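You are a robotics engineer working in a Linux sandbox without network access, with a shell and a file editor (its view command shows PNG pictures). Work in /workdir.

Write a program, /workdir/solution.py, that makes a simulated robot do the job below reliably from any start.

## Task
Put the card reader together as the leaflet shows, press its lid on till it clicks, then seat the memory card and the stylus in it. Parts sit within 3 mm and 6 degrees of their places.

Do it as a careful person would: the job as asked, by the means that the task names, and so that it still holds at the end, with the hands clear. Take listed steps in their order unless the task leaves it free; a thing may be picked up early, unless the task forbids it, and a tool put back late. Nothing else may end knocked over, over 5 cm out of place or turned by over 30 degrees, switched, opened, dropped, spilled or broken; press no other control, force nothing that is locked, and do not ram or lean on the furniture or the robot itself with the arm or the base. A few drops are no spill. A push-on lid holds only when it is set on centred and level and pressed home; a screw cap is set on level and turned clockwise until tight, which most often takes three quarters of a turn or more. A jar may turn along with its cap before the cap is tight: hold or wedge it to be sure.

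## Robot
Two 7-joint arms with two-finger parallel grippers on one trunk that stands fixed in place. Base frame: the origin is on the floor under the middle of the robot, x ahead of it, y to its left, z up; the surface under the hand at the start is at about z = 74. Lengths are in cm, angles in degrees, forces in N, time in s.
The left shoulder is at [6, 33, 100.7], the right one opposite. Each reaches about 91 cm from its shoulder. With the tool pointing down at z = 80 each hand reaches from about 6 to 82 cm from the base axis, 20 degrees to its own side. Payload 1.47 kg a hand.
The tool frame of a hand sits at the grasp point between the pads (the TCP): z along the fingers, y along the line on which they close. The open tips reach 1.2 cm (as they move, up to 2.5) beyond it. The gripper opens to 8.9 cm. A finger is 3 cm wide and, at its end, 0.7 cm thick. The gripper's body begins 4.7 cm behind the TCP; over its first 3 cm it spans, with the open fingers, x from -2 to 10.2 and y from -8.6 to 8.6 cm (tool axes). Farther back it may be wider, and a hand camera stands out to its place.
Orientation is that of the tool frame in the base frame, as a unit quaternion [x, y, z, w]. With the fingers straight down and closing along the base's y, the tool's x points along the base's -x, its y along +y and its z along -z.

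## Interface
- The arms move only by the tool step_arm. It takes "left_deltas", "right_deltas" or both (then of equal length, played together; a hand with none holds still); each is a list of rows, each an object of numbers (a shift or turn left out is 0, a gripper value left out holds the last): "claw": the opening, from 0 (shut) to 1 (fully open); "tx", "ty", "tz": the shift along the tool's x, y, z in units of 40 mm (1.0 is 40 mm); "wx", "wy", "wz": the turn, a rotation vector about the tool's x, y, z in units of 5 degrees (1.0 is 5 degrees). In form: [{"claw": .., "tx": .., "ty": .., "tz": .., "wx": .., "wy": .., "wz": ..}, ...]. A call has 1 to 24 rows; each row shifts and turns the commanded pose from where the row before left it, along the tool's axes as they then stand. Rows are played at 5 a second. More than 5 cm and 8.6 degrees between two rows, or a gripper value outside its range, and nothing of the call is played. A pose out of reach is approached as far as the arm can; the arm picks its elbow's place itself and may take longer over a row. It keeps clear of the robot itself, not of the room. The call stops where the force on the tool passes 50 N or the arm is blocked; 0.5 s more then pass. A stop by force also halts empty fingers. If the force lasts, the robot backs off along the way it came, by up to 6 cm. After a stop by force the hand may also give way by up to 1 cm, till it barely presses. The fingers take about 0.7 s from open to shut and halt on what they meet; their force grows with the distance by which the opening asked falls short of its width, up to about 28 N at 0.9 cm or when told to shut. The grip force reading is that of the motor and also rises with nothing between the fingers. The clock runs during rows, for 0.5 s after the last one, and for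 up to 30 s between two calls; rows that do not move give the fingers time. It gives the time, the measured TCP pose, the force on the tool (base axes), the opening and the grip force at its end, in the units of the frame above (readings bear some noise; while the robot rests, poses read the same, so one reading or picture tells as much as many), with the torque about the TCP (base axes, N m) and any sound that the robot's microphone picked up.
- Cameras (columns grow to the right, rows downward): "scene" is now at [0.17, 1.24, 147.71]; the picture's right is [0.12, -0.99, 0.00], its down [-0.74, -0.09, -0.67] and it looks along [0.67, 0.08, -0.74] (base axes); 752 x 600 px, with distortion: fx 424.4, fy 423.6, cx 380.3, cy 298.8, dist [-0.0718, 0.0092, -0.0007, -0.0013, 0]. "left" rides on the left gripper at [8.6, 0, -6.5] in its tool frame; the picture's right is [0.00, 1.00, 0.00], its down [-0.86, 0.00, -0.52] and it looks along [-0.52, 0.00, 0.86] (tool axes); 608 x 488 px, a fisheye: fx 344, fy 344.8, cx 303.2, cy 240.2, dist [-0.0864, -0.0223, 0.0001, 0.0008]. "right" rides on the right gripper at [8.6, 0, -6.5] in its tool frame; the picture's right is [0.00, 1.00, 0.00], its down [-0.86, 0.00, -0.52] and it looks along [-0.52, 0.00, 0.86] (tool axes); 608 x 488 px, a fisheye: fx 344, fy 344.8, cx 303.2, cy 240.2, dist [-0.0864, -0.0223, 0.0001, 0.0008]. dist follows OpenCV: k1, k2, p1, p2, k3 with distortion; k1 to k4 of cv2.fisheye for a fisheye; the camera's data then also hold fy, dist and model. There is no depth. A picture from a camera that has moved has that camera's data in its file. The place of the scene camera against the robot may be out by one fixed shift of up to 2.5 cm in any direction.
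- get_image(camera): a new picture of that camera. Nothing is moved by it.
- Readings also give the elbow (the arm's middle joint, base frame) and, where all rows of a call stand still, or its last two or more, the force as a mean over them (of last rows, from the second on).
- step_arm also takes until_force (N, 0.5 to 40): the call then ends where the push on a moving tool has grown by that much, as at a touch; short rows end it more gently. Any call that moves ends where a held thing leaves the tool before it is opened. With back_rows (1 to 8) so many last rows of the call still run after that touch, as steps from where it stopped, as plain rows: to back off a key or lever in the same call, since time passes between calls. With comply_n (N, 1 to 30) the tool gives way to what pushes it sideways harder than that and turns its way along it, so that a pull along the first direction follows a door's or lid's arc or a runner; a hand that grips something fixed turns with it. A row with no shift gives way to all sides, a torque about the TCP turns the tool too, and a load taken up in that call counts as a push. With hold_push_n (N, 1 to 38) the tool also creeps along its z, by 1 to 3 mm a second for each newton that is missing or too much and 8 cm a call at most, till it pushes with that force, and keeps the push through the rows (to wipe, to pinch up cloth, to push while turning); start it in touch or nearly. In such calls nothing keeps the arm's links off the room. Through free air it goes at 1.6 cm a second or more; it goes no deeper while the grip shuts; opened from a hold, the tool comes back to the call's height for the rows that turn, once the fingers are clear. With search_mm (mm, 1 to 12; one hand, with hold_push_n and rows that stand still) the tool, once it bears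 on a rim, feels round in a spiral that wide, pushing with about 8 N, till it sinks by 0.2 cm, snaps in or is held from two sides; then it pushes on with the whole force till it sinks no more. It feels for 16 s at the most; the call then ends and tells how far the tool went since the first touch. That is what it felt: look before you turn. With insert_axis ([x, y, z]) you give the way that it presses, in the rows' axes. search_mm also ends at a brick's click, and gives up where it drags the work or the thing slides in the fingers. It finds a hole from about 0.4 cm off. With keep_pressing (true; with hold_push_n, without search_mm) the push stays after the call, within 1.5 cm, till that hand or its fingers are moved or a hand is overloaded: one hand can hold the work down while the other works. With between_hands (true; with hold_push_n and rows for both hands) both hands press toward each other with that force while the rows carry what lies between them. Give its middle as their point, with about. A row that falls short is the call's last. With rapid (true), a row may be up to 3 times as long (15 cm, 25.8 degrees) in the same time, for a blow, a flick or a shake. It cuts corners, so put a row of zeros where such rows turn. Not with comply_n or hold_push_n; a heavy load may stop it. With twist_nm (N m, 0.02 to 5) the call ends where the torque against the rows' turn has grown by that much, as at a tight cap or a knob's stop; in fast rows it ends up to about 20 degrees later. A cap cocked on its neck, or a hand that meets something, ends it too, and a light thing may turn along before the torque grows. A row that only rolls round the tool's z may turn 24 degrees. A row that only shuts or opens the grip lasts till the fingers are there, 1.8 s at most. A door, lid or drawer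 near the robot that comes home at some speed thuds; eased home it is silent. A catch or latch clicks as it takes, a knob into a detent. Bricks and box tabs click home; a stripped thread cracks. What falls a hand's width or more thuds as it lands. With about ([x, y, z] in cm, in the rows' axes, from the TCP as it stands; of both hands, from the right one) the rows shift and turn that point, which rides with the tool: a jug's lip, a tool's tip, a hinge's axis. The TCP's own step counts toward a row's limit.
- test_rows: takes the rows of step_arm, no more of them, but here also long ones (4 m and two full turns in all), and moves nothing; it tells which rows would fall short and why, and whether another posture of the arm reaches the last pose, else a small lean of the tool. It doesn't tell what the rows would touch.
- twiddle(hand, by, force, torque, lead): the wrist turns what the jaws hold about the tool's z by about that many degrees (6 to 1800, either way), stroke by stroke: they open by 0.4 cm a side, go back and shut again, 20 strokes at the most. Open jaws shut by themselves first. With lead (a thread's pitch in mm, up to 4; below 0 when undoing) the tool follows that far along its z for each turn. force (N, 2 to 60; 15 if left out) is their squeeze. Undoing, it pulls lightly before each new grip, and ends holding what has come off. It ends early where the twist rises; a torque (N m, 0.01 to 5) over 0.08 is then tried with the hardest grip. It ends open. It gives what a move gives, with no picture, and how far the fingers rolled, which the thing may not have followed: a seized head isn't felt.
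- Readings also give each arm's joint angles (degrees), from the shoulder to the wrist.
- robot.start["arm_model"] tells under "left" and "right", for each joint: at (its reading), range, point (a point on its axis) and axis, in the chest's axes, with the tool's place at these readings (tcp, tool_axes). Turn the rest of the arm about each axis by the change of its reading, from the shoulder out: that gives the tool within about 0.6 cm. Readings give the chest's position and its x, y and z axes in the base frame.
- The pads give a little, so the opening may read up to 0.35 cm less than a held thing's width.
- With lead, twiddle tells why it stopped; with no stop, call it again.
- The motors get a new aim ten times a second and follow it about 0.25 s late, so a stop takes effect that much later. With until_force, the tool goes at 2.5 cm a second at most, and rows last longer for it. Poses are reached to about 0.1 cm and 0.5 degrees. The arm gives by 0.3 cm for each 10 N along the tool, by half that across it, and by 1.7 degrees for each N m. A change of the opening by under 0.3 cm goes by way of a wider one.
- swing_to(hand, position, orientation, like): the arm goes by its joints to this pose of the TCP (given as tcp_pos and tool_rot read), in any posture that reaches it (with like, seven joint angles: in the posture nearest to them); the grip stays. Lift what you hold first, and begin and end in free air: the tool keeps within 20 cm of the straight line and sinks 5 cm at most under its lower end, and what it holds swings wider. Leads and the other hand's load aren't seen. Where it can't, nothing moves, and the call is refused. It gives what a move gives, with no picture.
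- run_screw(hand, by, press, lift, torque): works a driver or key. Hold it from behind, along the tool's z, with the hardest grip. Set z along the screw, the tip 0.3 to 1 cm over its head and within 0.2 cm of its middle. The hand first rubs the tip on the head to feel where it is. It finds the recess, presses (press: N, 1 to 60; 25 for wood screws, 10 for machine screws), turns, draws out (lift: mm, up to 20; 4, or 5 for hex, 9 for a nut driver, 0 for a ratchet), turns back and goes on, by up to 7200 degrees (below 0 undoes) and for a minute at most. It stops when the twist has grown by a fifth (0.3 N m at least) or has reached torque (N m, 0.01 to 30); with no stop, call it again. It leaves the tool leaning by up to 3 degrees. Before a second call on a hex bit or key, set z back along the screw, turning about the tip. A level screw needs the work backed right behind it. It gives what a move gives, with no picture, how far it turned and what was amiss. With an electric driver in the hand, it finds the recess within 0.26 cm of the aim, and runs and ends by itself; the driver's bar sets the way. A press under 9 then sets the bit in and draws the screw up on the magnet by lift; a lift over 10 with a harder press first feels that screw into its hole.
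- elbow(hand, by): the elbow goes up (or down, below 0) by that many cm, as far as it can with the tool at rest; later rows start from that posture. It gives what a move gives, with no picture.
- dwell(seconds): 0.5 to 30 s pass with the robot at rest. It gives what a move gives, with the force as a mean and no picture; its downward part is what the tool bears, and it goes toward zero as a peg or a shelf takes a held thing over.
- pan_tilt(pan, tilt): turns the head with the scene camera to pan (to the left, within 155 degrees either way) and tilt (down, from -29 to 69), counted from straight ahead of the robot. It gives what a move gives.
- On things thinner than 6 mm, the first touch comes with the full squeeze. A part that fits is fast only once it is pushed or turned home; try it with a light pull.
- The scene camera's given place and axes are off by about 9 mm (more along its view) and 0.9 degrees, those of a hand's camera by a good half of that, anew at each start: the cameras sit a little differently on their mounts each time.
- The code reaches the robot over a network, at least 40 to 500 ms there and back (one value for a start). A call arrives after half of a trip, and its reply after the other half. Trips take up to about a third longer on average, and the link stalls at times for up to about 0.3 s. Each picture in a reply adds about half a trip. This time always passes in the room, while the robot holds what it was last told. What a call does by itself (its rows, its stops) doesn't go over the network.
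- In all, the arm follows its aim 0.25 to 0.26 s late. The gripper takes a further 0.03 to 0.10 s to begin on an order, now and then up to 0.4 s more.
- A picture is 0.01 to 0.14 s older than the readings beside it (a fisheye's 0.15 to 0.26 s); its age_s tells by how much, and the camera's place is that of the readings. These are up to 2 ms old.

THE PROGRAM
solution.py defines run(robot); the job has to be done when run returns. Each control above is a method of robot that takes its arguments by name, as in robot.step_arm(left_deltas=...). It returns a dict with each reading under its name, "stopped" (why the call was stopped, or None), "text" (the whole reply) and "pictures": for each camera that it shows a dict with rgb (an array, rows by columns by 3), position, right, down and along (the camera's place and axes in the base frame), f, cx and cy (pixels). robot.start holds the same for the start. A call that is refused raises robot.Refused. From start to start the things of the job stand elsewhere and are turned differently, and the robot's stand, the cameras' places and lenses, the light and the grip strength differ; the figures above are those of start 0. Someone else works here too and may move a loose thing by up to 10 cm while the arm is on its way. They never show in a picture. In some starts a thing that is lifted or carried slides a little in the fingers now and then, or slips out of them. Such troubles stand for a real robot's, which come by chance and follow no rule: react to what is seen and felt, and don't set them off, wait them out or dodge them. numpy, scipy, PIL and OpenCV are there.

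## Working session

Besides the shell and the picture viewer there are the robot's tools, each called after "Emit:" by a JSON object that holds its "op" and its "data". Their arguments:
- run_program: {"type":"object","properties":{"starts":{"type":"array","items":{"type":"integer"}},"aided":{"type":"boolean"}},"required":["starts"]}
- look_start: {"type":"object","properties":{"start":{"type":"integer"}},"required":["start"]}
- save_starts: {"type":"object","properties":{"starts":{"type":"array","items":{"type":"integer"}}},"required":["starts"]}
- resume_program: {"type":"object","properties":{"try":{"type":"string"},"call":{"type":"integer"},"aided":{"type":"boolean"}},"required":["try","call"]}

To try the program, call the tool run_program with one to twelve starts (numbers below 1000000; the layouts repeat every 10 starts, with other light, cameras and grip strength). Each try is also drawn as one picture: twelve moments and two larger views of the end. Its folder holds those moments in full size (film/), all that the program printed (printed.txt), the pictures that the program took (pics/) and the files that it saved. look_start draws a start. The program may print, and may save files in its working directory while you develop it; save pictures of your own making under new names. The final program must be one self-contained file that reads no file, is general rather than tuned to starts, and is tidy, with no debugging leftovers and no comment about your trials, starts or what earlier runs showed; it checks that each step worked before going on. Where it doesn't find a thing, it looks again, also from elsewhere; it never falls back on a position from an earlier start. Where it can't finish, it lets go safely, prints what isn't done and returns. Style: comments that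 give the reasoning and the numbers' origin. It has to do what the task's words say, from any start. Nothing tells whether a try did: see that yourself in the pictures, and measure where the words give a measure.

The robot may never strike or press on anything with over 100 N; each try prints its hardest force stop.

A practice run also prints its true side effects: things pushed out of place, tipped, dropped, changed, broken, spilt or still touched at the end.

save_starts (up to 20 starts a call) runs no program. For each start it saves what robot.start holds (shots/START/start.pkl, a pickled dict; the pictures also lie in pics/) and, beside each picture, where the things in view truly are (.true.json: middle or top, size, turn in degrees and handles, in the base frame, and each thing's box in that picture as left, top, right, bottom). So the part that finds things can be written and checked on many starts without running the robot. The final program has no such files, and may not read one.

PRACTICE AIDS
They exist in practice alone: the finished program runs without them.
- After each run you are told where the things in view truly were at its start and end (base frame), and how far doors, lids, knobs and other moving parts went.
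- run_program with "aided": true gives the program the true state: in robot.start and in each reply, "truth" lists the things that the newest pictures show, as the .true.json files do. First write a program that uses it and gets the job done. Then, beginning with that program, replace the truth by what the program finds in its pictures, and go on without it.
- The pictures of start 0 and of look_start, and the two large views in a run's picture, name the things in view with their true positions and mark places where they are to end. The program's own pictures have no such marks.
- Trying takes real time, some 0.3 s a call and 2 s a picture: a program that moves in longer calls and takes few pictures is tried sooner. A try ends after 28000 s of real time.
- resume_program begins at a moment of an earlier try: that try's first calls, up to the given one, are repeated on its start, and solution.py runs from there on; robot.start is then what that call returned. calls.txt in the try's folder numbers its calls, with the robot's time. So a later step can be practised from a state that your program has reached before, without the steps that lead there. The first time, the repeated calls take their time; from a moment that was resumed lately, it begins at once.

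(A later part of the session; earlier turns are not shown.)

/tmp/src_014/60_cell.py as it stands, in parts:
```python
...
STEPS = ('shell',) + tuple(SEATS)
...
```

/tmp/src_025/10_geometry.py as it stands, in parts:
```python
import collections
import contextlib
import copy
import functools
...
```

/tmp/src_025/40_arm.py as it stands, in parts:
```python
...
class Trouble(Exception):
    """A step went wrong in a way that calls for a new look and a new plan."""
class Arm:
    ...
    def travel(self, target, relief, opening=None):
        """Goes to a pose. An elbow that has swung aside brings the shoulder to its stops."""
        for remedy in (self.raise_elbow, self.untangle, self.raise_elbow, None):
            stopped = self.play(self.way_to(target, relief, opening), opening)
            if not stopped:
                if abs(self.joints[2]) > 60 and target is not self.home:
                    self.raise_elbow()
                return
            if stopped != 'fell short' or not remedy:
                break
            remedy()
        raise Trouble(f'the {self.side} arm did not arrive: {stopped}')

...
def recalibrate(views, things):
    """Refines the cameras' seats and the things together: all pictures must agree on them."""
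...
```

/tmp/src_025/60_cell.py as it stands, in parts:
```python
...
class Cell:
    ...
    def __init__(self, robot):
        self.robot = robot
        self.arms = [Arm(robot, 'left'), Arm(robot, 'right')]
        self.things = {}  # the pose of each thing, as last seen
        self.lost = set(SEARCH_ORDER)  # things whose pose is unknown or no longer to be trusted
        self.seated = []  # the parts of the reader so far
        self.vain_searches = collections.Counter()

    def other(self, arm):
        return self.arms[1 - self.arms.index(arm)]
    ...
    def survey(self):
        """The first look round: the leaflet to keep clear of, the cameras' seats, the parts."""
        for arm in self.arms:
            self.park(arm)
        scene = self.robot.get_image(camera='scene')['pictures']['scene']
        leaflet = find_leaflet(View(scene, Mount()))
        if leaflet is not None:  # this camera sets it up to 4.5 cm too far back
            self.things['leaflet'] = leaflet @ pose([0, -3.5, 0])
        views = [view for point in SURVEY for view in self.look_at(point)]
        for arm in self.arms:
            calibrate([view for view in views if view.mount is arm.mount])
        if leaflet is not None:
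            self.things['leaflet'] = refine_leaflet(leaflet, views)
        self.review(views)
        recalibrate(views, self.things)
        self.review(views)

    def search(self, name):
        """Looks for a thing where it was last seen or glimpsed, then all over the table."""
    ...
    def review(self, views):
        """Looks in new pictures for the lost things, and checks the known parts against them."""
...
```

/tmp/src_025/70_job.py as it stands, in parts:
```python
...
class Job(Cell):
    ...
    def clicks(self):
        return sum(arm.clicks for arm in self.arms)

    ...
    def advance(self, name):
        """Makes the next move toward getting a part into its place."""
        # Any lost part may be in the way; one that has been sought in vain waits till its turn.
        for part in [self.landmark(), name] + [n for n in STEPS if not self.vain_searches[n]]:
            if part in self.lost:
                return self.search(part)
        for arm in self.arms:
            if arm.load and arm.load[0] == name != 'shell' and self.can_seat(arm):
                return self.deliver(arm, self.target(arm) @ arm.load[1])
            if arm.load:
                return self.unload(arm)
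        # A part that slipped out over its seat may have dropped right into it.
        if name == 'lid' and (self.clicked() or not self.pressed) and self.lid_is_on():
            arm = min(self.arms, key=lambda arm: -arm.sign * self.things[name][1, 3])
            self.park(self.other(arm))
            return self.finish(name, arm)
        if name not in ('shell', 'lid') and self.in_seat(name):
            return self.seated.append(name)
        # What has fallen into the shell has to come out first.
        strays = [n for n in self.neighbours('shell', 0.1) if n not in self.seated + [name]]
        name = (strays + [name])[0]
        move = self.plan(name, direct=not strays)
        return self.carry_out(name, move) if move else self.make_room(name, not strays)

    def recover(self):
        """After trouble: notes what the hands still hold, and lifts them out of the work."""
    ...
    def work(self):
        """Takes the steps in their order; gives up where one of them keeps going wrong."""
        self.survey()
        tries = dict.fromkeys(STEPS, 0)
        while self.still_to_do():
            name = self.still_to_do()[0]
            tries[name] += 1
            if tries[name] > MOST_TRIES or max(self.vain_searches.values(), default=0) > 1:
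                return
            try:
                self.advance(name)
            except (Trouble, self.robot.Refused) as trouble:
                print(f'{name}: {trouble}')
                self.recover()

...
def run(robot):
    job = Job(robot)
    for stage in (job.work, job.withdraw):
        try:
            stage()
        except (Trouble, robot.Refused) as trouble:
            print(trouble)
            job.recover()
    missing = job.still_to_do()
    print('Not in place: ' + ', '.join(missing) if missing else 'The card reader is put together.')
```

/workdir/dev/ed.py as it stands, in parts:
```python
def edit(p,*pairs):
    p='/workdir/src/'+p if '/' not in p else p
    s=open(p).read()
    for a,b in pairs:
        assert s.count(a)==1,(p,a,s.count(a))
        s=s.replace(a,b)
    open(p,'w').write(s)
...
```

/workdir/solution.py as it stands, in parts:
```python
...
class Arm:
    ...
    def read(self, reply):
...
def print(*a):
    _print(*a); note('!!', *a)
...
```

```bash
cd /workdir/dev; python - <<'E'
from ed import *
edit('10_geometry.py',('''import collections
import contextlib
''','''"""Puts the card reader together in the leaflet's order, with two arms and their cameras.

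Colour blobs tell where a thing is, and a fit of its edges tells how it lies. The shell is
brought to where both hands reach it. Then, for each part, a grasp is planned that serves
both where it lies and at its seat, with rests on the table between if none does. One hand
holds the part while the other looks on, it is lowered in by touch, and both cameras check
it. The lid is pressed till it clicks. What slips or has been moved is looked for anew.
"""
import collections
import contextlib
'''))
edit('40_arm.py',
('''            if stopped != 'fell short' or not remedy:
''','''            if 'held thing left' in stopped:
                raise Trouble('a part has slipped out of the fingers')
            if stopped != 'fell short' or not remedy:
'''),
('''f'the {self.side} arm did not arrive: {stopped}\'''','''f'the {self.side} arm did not arrive ({stopped})\''''))
edit('60_cell.py',
('''        self.vain_searches = collections.Counter()
''','''        self.vain_searches = collections.Counter()
        self.surveyed = False
'''),
('''        recalibrate(views, self.things)
        self.review(views)
''','''        recalibrate(views, self.things)
        self.review(views)
        self.surveyed = True
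'''))
edit('70_job.py',
('''        """Makes the next move toward getting a part into its place."""
''','''        """Makes the next move toward getting a part into its place."""
        if not self.surveyed:
            return self.survey()
'''),
('''        self.survey()
        tries = dict.fromkeys(STEPS, 0)
''','''        tries = collections.Counter()
'''),
('''print(f'{name}: {trouble}')''','''print(f'Setback with the {name}: {trouble}.')'''),
('''        except (Trouble, robot.Refused) as trouble:
            print(trouble)
            job.recover()
''','''        except Exception as error:  # whatever it was, the hands are still to let go and draw back
            print(f'Broken off: {error!r}')
            job.recover()
'''))
E
cd /workdir; dev/build.sh; awk '{ if (length($0)>100) print FILENAME":"FNR":"$0 }' solution.py; grep -n '#\|"""' solution.py | grep -i -E 'start|trial|run|tried|earlier|seen|test|debug' ; tail -45 solution.py
```

```text
218:# its foot; x runs along the reader toward the battery, y away from the buttons.
851:    """Of the four poses of a block that have one outline, the one with the greatest merit."""
899:            light -= np.median(light, 0)  # takes out the seam, which runs up the face
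1353:    # In the lightest pixels of all the pictures, only the fingers stay dark.
1470:    # The finger tips' lowest corner is a quick first test against the table.
1574:AROUND = [(3, 6), (-7, 0), (3, -6)]  # seen from three sides, a thing seldom glares in more than one
1592:        self.things = {}  # the pose of each thing, as last seen
1655:        """Looks for a thing where it was last seen or glimpsed, then all over the table."""
1769:        """How far it is from each spot to the nearest thing, seen from above."""
2212:        """The parts that lie this near to a part, seen from above; the nearest first."""
            if arm.load and not arm.holds():
                name, in_hand = arm.load
                self.things[name] = resting(name, RESTS[name][0], (arm.tcp @ in_hand)[:2, 3])
                self.lost.add(name)
                arm.load = None
            arm.move(raised(arm.aim, np.clip(TABLE + 12 - arm.aim[2, 3], 0, 4)), 0.4)
            if arm.load:
                self.things[arm.load[0]] = arm.tcp @ arm.load[1]

    def still_to_do(self):
        return [name for name in STEPS if name not in self.seated]

    def work(self):
        """Takes the steps in their order; gives up where one of them keeps going wrong."""
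        tries = collections.Counter()
        while self.still_to_do():
            name = self.still_to_do()[0]
            tries[name] += 1
            if tries[name] > MOST_TRIES or max(self.vain_searches.values(), default=0) > 1:
                return
            try:
                self.advance(name)
            except (Trouble, self.robot.Refused) as trouble:
                print(f'Setback with the {name}: {trouble}.')
                self.recover()

    def withdraw(self):
        """Puts down what is still held, and takes both hands clear."""
        for arm in self.arms:
            if arm.load:
                self.unload(arm)
        for arm in self.arms:
            self.park(arm)


def run(robot):
    job = Job(robot)
    for stage in (job.work, job.withdraw):
        try:
            stage()
        except Exception as error:  # whatever it was, the hands are still to let go and draw back
            print(f'Broken off: {error!r}')
            job.recover()
    missing = job.still_to_do()
    print('Not in place: ' + ', '.join(missing) if missing else 'The card reader is put together.')
```

```bash
cd /workdir; ls; wc -l solution.py; sed -n 1,80p solution.py; python -c "import ast;ast.parse(open('solution.py').read())"
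```

```text
dev
notes.txt
pics
runs
shots
solution.py
src
start0
v
2384 solution.py
"""Puts the card reader together in the leaflet's order, with two arms and their cameras.

Colour blobs tell where a thing is, and a fit of its edges tells how it lies. The shell is
brought to where both hands reach it. Then, for each part, a grasp is planned that serves
both where it lies and at its seat, with rests on the table between if none does. One hand
holds the part while the other looks on, it is lowered in by touch, and both cameras check
it. The lid is pressed till it clicks. What slips or has been moved is looked for anew.
"""
import collections
import contextlib
import copy
import functools
import itertools

import cv2
import numpy as np
from scipy.spatial import KDTree
from scipy.spatial.transform import Rotation

# ---------------------------------------------------------------------------
# Geometry. Lengths are in cm, angles in degrees, poses are 4 x 4 matrices.
# ---------------------------------------------------------------------------
TABLE = 74.0  # height of the work surface, from the robot's description
UP = np.array([0.0, 0.0, 1.0])


def pose(at=(0, 0, 0), rot=None):
    out = np.eye(4)
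    out[:3, 3] = at
    if rot is not None:
        out[:3, :3] = rot
    return out


def spin(vector):
    """Rotation matrix of a rotation vector given in degrees."""
    return cv2.Rodrigues(np.radians(np.asarray(vector, float)))[0]


def rx(angle):
    return spin([angle, 0, 0])


def ry(angle):
    return spin([0, angle, 0])


def rz(angle):
    return spin([0, 0, angle])


def turn_vector(rot):
    return np.degrees(Rotation.from_matrix(rot).as_rotvec())


def inverse(p):
    return pose(-p[:3, :3].T @ p[:3, 3], p[:3, :3].T)


def apply(p, points):
    return np.asarray(points, float) @ p[:3, :3].T + p[:3, 3]


def shifted(p, by):
    return pose(p[:3, 3] + by, p[:3, :3])


def raised(p, by):
    return shifted(p, by * UP)


def yawed(p, angle):
    """A pose turned about its own z axis."""
    return p @ pose(rot=rz(angle))


def norm(vector, axis=None):
    return np.linalg.norm(vector, axis=axis)
```

Emit:
{"op": "run_program", "data": {"starts": [200,201,202,203,204,205,206,207,208,209], "aided": false}}

```text
start 200: the program ran to its end; ended at 827 s after 357 calls; force stops 0; side effects: none; picture: runs/026_start200/film.png
truly, at the start (base frame, cm): reader shell middle [67.7, -1.1, 74.6], turned -98.0 degrees; circuit board middle [58.3, -1.9, 74.8], turned -156.0 degrees; battery pack middle [53.8, 14.2, 74.9], turned -7.0 degrees; brass sleeve middle [49.3, -4.8, 75.4], turned -64.0 degrees; red button middle [52.3, -0.2, 75.1], turned 164.0 degrees; light pipe middle [68.4, -18.6, 75.2], turned -106.0 degrees; memory card middle [72.0, -13.5, 76.0], turned -90.0 degrees; reader stylus tool middle [68.7, -2.4, 75.6], turned -13.0 degrees; reader lid middle [72.2, 12.4, 75.2], turned -98.0 degrees
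truly, at the end (base frame, cm): reader shell middle [39.9, 3.7, 74.6], turned 1.0 degrees; brass sleeve middle [42.8, 5.2, 75.7], turned 106.0 degrees; red button middle [37.2, 2.8, 76.4], turned 47.0 degrees; light pipe middle [39.3, 2.7, 76.1], turned 81.0 degrees; memory card middle [38.3, 4.8, 76.6], turned 1.0 degrees; reader stylus tool middle [42.9, 5.2, 77.7], turned 0.0 degrees; reader lid middle [39.9, 3.7, 75.8], turned 1.0 degrees
Setback with the pipe: a part has slipped out of the fingers.
Setback with the card: a part has slipped out of the fingers.
The card reader is put together.

start 201: the program ran to its end; ended at 772 s after 293 calls; force stops 0; side effects: none; picture: runs/026_start201/film.png
truly, at the start (base frame, cm): reader shell middle [64.0, 7.5, 74.6], turned -64.0 degrees; circuit board middle [54.6, 16.2, 74.8], turned 1.0 degrees; battery pack middle [43.7, 9.7, 74.9], turned -60.0 degrees; brass sleeve middle [53.3, -8.4, 75.4], turned 59.0 degrees; red button middle [58.0, -3.3, 75.1], turned 32.0 degrees; light pipe middle [58.1, -11.6, 75.2], turned 44.0 degrees; memory card middle [72.0, -3.5, 76.0], turned -90.0 degrees; reader stylus tool middle [65.6, 4.8, 76.2], turned -54.0 degrees; reader lid middle [73.9, 42.8, 75.2], turned -3.0 degrees
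truly, at the end (base frame, cm): reader shell middle [41.2, -4.2, 74.6], turned 0.0 degrees; brass sleeve middle [44.1, -2.7, 75.7], turned -82.0 degrees; red button middle [38.5, -5.0, 76.4], turned 24.0 degrees; light pipe middle [40.6, -5.1, 76.1], turned -26.0 degrees; memory card middle [39.7, -3.0, 76.6], turned 0.0 degrees; reader stylus tool middle [44.1, -2.6, 77.7], turned 0.0 degrees; reader lid middle [41.2, -4.2, 75.8], turned 0.0 degrees
Setback with the button: the button lies differently from what was thought.
The card reader is put together.

start 202: the program ran to its end; ended at 689 s after 291 calls; force stops 0; side effects: none; picture: runs/026_start202/film.png
truly, at the start (base frame, cm): reader shell middle [69.6, 9.3, 74.6], turned -122.0 degrees; circuit board middle [78.3, 29.5, 74.8], turned 130.0 degrees; battery pack middle [60.6, 19.9, 74.9], turned 30.0 degrees; brass sleeve middle [78.5, 1.0, 75.4], turned -132.0 degrees; red button middle [59.5, -17.0, 75.1], turned -2.0 degrees; light pipe middle [63.9, -18.0, 75.2], turned -172.0 degrees; memory card middle [77.0, -8.5, 76.0], turned -90.0 degrees; reader stylus tool middle [70.3, 7.5, 75.7], turned -140.0 degrees; reader lid middle [60.9, -2.8, 75.2], turned 171.0 degrees
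truly, at the end (base frame, cm): reader shell middle [44.4, 0.1, 74.6], turned 1.0 degrees; brass sleeve middle [47.3, 1.6, 75.7], turned 116.0 degrees; red button middle [41.7, -0.8, 76.4], turned -115.0 degrees; light pipe middle [43.8, -0.8, 76.1], turned -109.0 degrees; memory card middle [42.8, 1.2, 76.6], turned 0.0 degrees; reader stylus tool middle [47.2, 1.6, 77.7], turned 0.0 degrees; reader lid middle [44.4, 0.1, 75.9], turned 1.0 degrees
The card reader is put together.

start 203: the program ran to its end; ended at 918 s after 380 calls; force stops 0; side effects: none; picture: runs/026_start203/film.png
truly, at the start (base frame, cm): reader shell middle [48.8, -14.1, 74.6], turned 12.0 degrees; circuit board middle [59.1, 26.1, 75.4], turned 32.0 degrees; battery pack middle [60.0, 14.1, 74.9], turned -91.0 degrees; brass sleeve middle [59.3, 18.9, 75.4], turned 140.0 degrees; red button middle [42.9, 5.6, 75.1], turned 164.0 degrees; light pipe middle [56.5, -1.5, 75.2], turned 48.0 degrees; memory card middle [67.0, 1.5, 76.0], turned -90.0 degrees; reader stylus tool middle [67.1, -5.4, 77.4], turned -13.0 degrees; reader lid middle [58.6, 6.5, 75.2], turned 174.0 degrees; leaflet middle [79.2, 18.9, 87.3], turned -89.0 degrees
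truly, at the end (base frame, cm): reader shell middle [45.2, -7.1, 74.6], turned -1.0 degrees; red button middle [42.5, -7.8, 76.4], turned 153.0 degrees; memory card middle [43.7, -5.8, 76.6], turned -1.0 degrees; reader stylus tool middle [48.1, -5.6, 77.7], turned -1.0 degrees; reader lid middle [45.2, -7.1, 75.8], turned -1.0 degrees
Setback with the card: a part has slipped out of the fingers.
Setback with the card: a part has slipped out of the fingers.
The card reader is put together.

start 204: the program ran to its end; ended at 709 s after 314 calls; force stops 0; side effects: none; picture: runs/026_start204/film.png
truly, at the start (base frame, cm): reader shell middle [66.1, 1.3, 74.6], turned -96.0 degrees; circuit board middle [70.9, 2.2, 75.5], turned -60.0 degrees; battery pack middle [64.7, 22.2, 74.9], turned 90.0 degrees; brass sleeve middle [74.4, 9.9, 75.4], turned -158.0 degrees; red button middle [67.9, -28.2, 75.1], turned 169.0 degrees; light pipe middle [76.7, 3.8, 75.2], turned 111.0 degrees; memory card middle [72.0, -13.5, 76.0], turned -90.0 degrees; reader stylus tool middle [62.8, 1.8, 75.4], turned -137.0 degrees; reader lid middle [52.9, 10.8, 75.2], turned -141.0 degrees
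truly, at the end (base frame, cm): reader shell middle [49.1, -7.4, 74.6], turned 0.0 degrees; brass sleeve middle [52.0, -6.0, 75.7], turned 98.0 degrees; red button middle [46.4, -8.2, 76.4], turned -167.0 degrees; light pipe middle [48.5, -8.4, 76.1], turned 152.0 degrees; memory card middle [47.5, -6.2, 76.6], turned 1.0 degrees; reader stylus tool middle [52.1, -6.0, 77.7], turned 0.0 degrees; reader lid middle [49.1, -7.4, 75.8], turned 0.0 degrees
The card reader is put together.

start 205: the program ran to its end; ended at 707 s after 320 calls; force stops 0; side effects: none; picture: runs/026_start205/film.png
truly, at the start (base frame, cm): reader shell middle [64.7, -14.4, 74.6], turned -86.0 degrees; circuit board middle [73.7, -11.8, 74.8], turned -93.0 degrees; battery pack middle [55.5, 20.1, 74.9], turned -46.0 degrees; red button middle [49.3, -16.6, 75.1], turned 54.0 degrees; light pipe middle [71.3, -4.5, 75.2], turned -160.0 degrees; memory card middle [72.0, -23.5, 76.0], turned -90.0 degrees; reader stylus tool middle [63.7, -18.6, 75.5], turned 146.0 degrees; reader lid middle [69.5, 4.7, 75.2], turned 106.0 degrees
truly, at the end (base frame, cm): reader shell middle [46.0, -0.3, 74.6], turned -1.0 degrees; brass sleeve middle [48.9, 1.1, 75.7], turned -136.0 degrees; red button middle [43.3, -1.0, 76.4], turned -151.0 degrees; light pipe middle [45.4, -1.2, 76.1], turned -51.0 degrees; memory card middle [44.4, 1.0, 76.6], turned -1.0 degrees; reader stylus tool middle [48.9, 1.1, 77.7], turned -1.0 degrees; reader lid middle [46.0, -0.3, 75.8], turned -1.0 degrees
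Setback with the stylus: a part has slipped out of the fingers.
The card reader is put together.

start 206: the program ran to its end; ended at 601 s after 270 calls; force stops 0; side effects: none; picture: runs/026_start206/film.png
truly, at the start (base frame, cm): reader shell middle [62.9, -3.3, 74.6], turned 49.0 degrees; circuit board middle [52.0, 18.8, 74.8], turned -179.0 degrees; battery pack middle [50.4, 10.8, 74.9], turned 57.0 degrees; brass sleeve middle [55.1, -24.6, 75.4], turned 76.0 degrees; red button middle [40.6, -25.0, 75.1], turned 152.0 degrees; light pipe middle [64.1, -15.5, 75.2], turned -133.0 degrees; memory card middle [67.0, -18.5, 76.0], turned -90.0 degrees; reader stylus tool middle [57.9, -17.4, 75.0], turned -81.0 degrees; reader lid middle [65.1, 31.4, 75.2], turned 161.0 degrees
truly, at the end (base frame, cm): reader shell middle [46.4, -2.1, 74.6], turned 1.0 degrees; brass sleeve middle [49.2, -0.6, 75.7], turned 134.0 degrees; red button middle [43.7, -2.9, 76.4], turned -65.0 degrees; light pipe middle [45.8, -3.0, 76.1], turned 124.0 degrees; memory card middle [44.8, -0.9, 76.6], turned 0.0 degrees; reader stylus tool middle [49.2, -0.5, 77.7], turned 1.0 degrees; reader lid middle [46.4, -2.1, 75.8], turned 1.0 degrees
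The card reader is put together.

start 207: the program ran to its end; ended at 921 s after 398 calls; force stops 0; side effects: none; picture: runs/026_start207/film.png
truly, at the start (base frame, cm): reader shell middle [44.7, -11.9, 74.6], turned 78.0 degrees; circuit board middle [70.4, 5.5, 74.8], turned -146.0 degrees; battery pack middle [58.3, 6.6, 74.9], turned 120.0 degrees; brass sleeve middle [67.4, -4.6, 75.4], turned 93.0 degrees; red button middle [72.7, 11.3, 75.1], turned 18.0 degrees; light pipe middle [58.7, -6.4, 75.2], turned 32.0 degrees; memory card middle [72.0, -13.5, 76.0], turned -90.0 degrees; reader stylus tool middle [85.6, -24.5, 75.0], turned 28.0 degrees; reader lid middle [50.9, 16.5, 75.2], turned -72.0 degrees
truly, at the end (base frame, cm): reader shell middle [46.3, 0.0, 74.6], turned -1.0 degrees; brass sleeve middle [49.2, 1.4, 75.7], turned 111.0 degrees; red button middle [43.5, -0.8, 76.4], turned 120.0 degrees; light pipe middle [45.7, -0.9, 76.1], turned -23.0 degrees; memory card middle [44.6, 1.3, 76.6], turned 0.0 degrees; reader stylus tool middle [49.2, 1.4, 77.7], turned -1.0 degrees; reader lid middle [46.3, 0.0, 75.8], turned -1.0 degrees
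Setback with the card: a part has slipped out of the fingers.
Setback with the card: a part has slipped out of the fingers.
The card reader is put together.

start 208: the program ran to its end; ended at 832 s after 319 calls; force stops 0; side effects: none; picture: runs/026_start208/film.png
truly, at the start (base frame, cm): reader shell middle [49.7, -14.2, 74.6], turned -75.0 degrees; circuit board middle [63.6, 11.0, 74.8], turned -134.0 degrees; battery pack middle [74.7, 23.2, 74.9], turned 40.0 degrees; brass sleeve middle [64.3, 1.3, 75.4], turned -179.0 degrees; red button middle [57.7, 5.5, 75.1], turned 123.0 degrees; light pipe middle [73.8, -12.6, 74.5], turned -170.0 degrees; memory card middle [72.2, -8.5, 76.0], turned -90.0 degrees; reader stylus tool middle [66.9, -14.4, 75.0], turned -166.0 degrees; reader lid middle [50.9, 13.6, 75.2], turned 60.0 degrees
truly, at the end (base frame, cm): reader shell middle [44.2, -1.8, 74.6], turned 0.0 degrees; brass sleeve middle [47.0, -0.3, 75.7], turned 55.0 degrees; red button middle [41.5, -2.6, 76.4], turned 17.0 degrees; light pipe middle [43.6, -2.7, 76.1], turned -30.0 degrees; memory card middle [42.6, -0.6, 76.6], turned 0.0 degrees; reader stylus tool middle [47.0, -0.3, 77.7], turned 0.0 degrees; reader lid middle [44.2, -1.8, 75.8], turned 0.0 degrees
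The card reader is put together.

start 209: the program ran to its end; ended at 683 s after 298 calls; force stops 0; side effects: none; picture: runs/026_start209/film.png
truly, at the start (base frame, cm): reader shell middle [61.6, 1.5, 74.6], turned -84.0 degrees; circuit board middle [49.5, 5.6, 74.8], turned 16.0 degrees; battery pack middle [46.9, 22.1, 74.9], turned 150.0 degrees; brass sleeve middle [64.2, -13.4, 75.4], turned 127.0 degrees; red button middle [62.9, -19.9, 75.1], turned -43.0 degrees; light pipe middle [67.4, 4.2, 75.2], turned -33.0 degrees; memory card middle [67.0, -8.5, 76.0], turned -90.0 degrees; reader stylus tool middle [59.8, 2.3, 76.3], turned -130.0 degrees; reader lid middle [63.1, 13.2, 75.2], turned -14.0 degrees
truly, at the end (base frame, cm): reader shell middle [42.2, -8.4, 74.6], turned 0.0 degrees; brass sleeve middle [45.1, -6.9, 75.7], turned 89.0 degrees; red button middle [39.5, -9.2, 76.4], turned -66.0 degrees; light pipe middle [41.6, -9.3, 76.1], turned 100.0 degrees; memory card middle [40.7, -7.2, 76.6], turned 0.0 degrees; reader stylus tool middle [45.1, -7.0, 77.7], turned -1.0 degrees; reader lid middle [42.2, -8.4, 75.8], turned 0.0 degrees
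The card reader is put together.
```

```bash
cd /workdir; cat dev/check.py; python dev/check.py 026 200:39.9,3.7 201:41.2,-4.2 202:44.4,0.1 203:45.2,-7.1 && cp /tmp/a.png /tmp/a1.png; python dev/check.py 026 204:49.1,-7.4 205:46.0,-0.3 206:46.4,-2.1 && cp /tmp/a.png /tmp/a2.png; python dev/check.py 026 207:46.3,0.0 208:44.2,-1.8 209:42.2,-8.4 && cp /tmp/a.png /tmp/a3.png; ls runs/026_start200 | head
```

```text
"""check.py RUN start:x,y ...  -> /tmp/a.png: the open reader last seen before the lid went on, and the two last pictures"""
import sys,glob,json,os
sys.path.insert(0,'/workdir/dev')
from vis import *
def load(f):
    c=json.load(open(f[:-4]+'.json'));c={k:np.array(v) if isinstance(v,list) else v for k,v in c.items()}
    c['rgb']=cv2.imread(f)[...,::-1].copy();return c
ims=[]
for a in sys.argv[2:]:
    s,xy=a.split(':');t=np.r_[[float(x) for x in xy.split(',')],76.0]
    F=sorted(f for f in glob.glob(f'/workdir/runs/{sys.argv[1]}_start{s}/pics/*.png') if 'scene' not in f)
    num=[int(os.path.basename(f).split('_')[0]) for f in F]
    pairs=[(F[i],F[i+1]) for i in range(len(F)-1) if num[i+1]==num[i]+1 and ('left' in F[i])!=('left' in F[i+1])]
    def crop(f,half=6.2,dz=0):
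        im=zoom(load(f),t+[0,0,dz],half,400,.8);cv2.putText(im,s+' '+os.path.basename(f)[:-4],(4,16),0,.5,(0,0,255),2);return im
    def green(f):
        c=load(f);im=zoom(c,t,5,200)/np.median(c['rgb'][40:300,100:500],axis=(0,1))[::-1];h=cv2.cvtColor(im.astype(np.float32),cv2.COLOR_BGR2HSV);return ((h[...,0]>90)&(h[...,0]<150)&(h[...,1]>.15)&(h[...,2]<1)).mean()
    open_=[p for p in pairs if green(p[1])>.02]
    ims+=[crop(open_[-1][0]),crop(open_[-1][1]),crop(pairs[-1][0],dz=1.5,half=7.5),crop(pairs[-1][1],dz=1.5,half=7.5)]
sheet(ims,4,'/tmp/a.png')
calls.txt
film
film.png
pics
printed.txt
solution.py
```

View /tmp/a1.png

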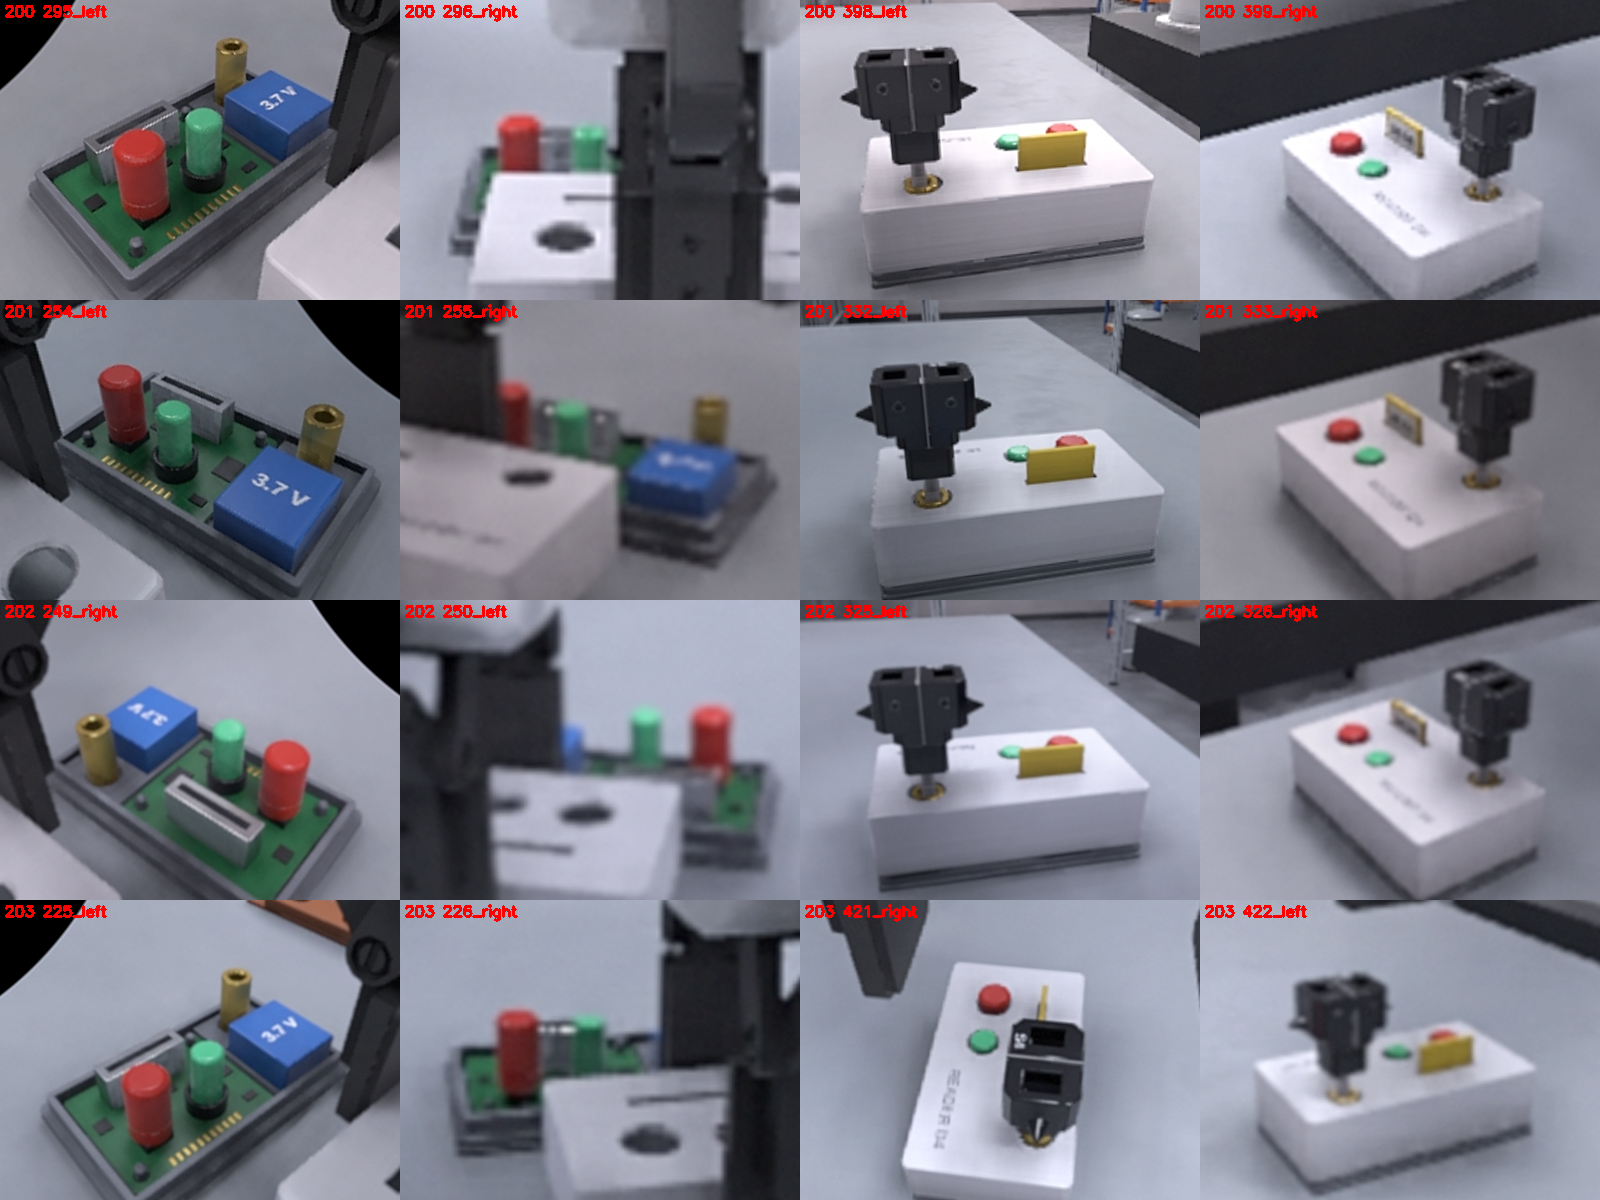

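View /tmp/a2.png

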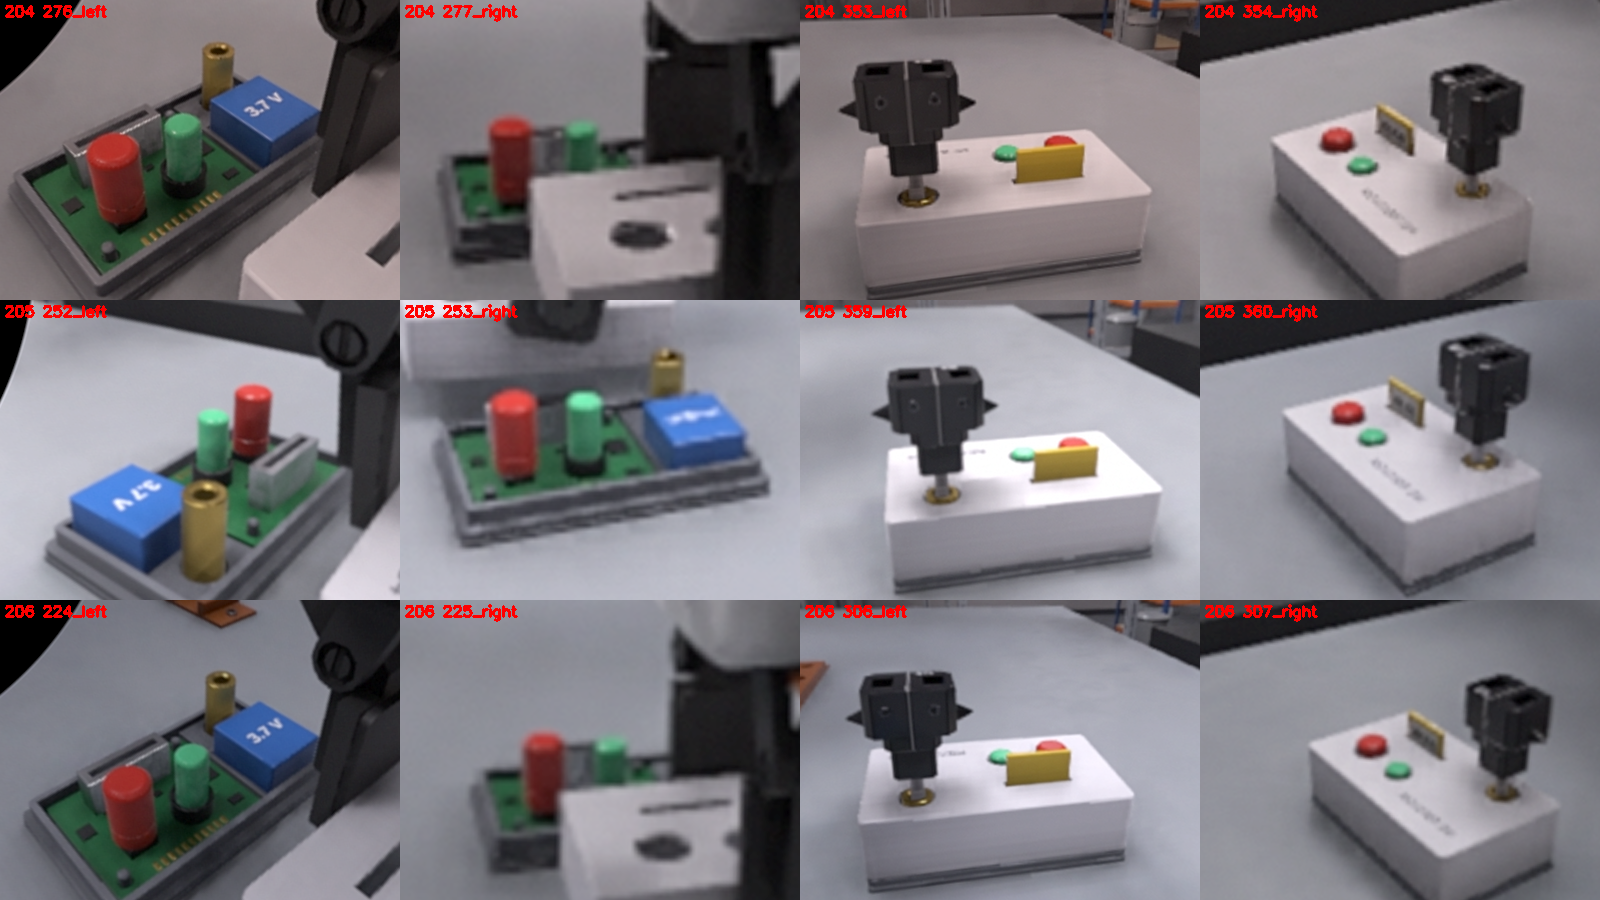

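View /tmp/a3.png

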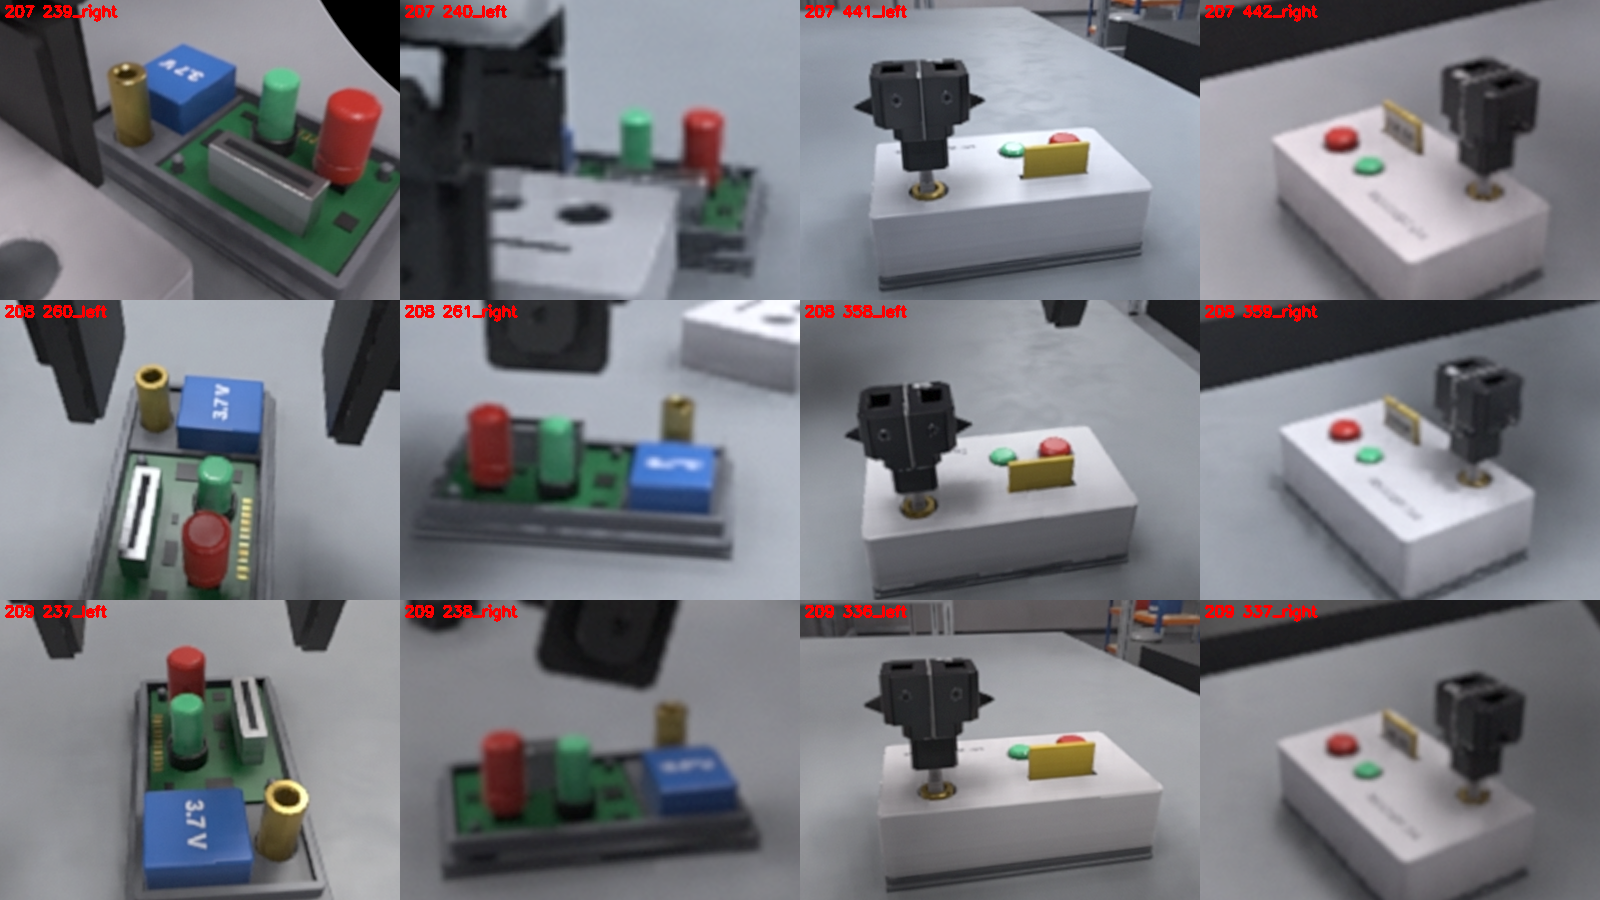

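```bash
cd /workdir; head -5 runs/026_start200/calls.txt; for s in 200 201 202 203 204 205 206 207 208 209; do echo "== $s"; grep -i -E "click|thud|snap|crack|sound|left the|block|force stop" runs/026_start$s/calls.txt | cut -c1-220 | head; done; cmp solution.py runs/026_start200/solution.py && echo same; cat dev/stats.py
```

```text
1 5.2 s step_arm
2 7.6 s swing_to
3 12.6 s step_arm
4 15.2 s swing_to
5 15.4 s get_image
== 200
== 201
== 202
== 203
== 204
== 205
== 206
== 207
== 208
== 209
same
import sys,glob,re
for pat in sys.argv[1:]:
  for d in sorted(glob.glob(f'/workdir/runs/{pat}*')):
    try: L=open(d+'/notes.txt').read().split('\n')
    except OSError: continue
    out=[];cur=None;s=''
    for l in L:
        m=re.search(r'fit sight (\w+)',l)
        if m:
            if cur!=m[1]:
                if cur: out.append(cur+':'+s+'?')
                cur=m[1];s=''
            s+='S'
        elif cur and "stop {'until_force': 3" in l: s+='t'
        elif cur and "stop {'until_force': 8" in l: s+='p'
        elif cur and 'search_mm' in l: s+='@'
        elif cur and 'inserted at' in l:
            if s not in('St','S'): out.append(cur+':'+s)
            cur=None
        elif '!!' in l and 'put together' not in l:
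            if cur: out.append(cur+':'+s+'?');cur=None
            t=l.split('!!')[1].strip();out.append('['+(t.split(':')[0]+' DROP' if 'left the' in t else t[:60])+']')
        elif re.search(r'inspect \w+ False',l): out.append('<'+l.split('] ')[1][8:60]+'>')
    print(d.split('/')[-1],' '.join(out))
```

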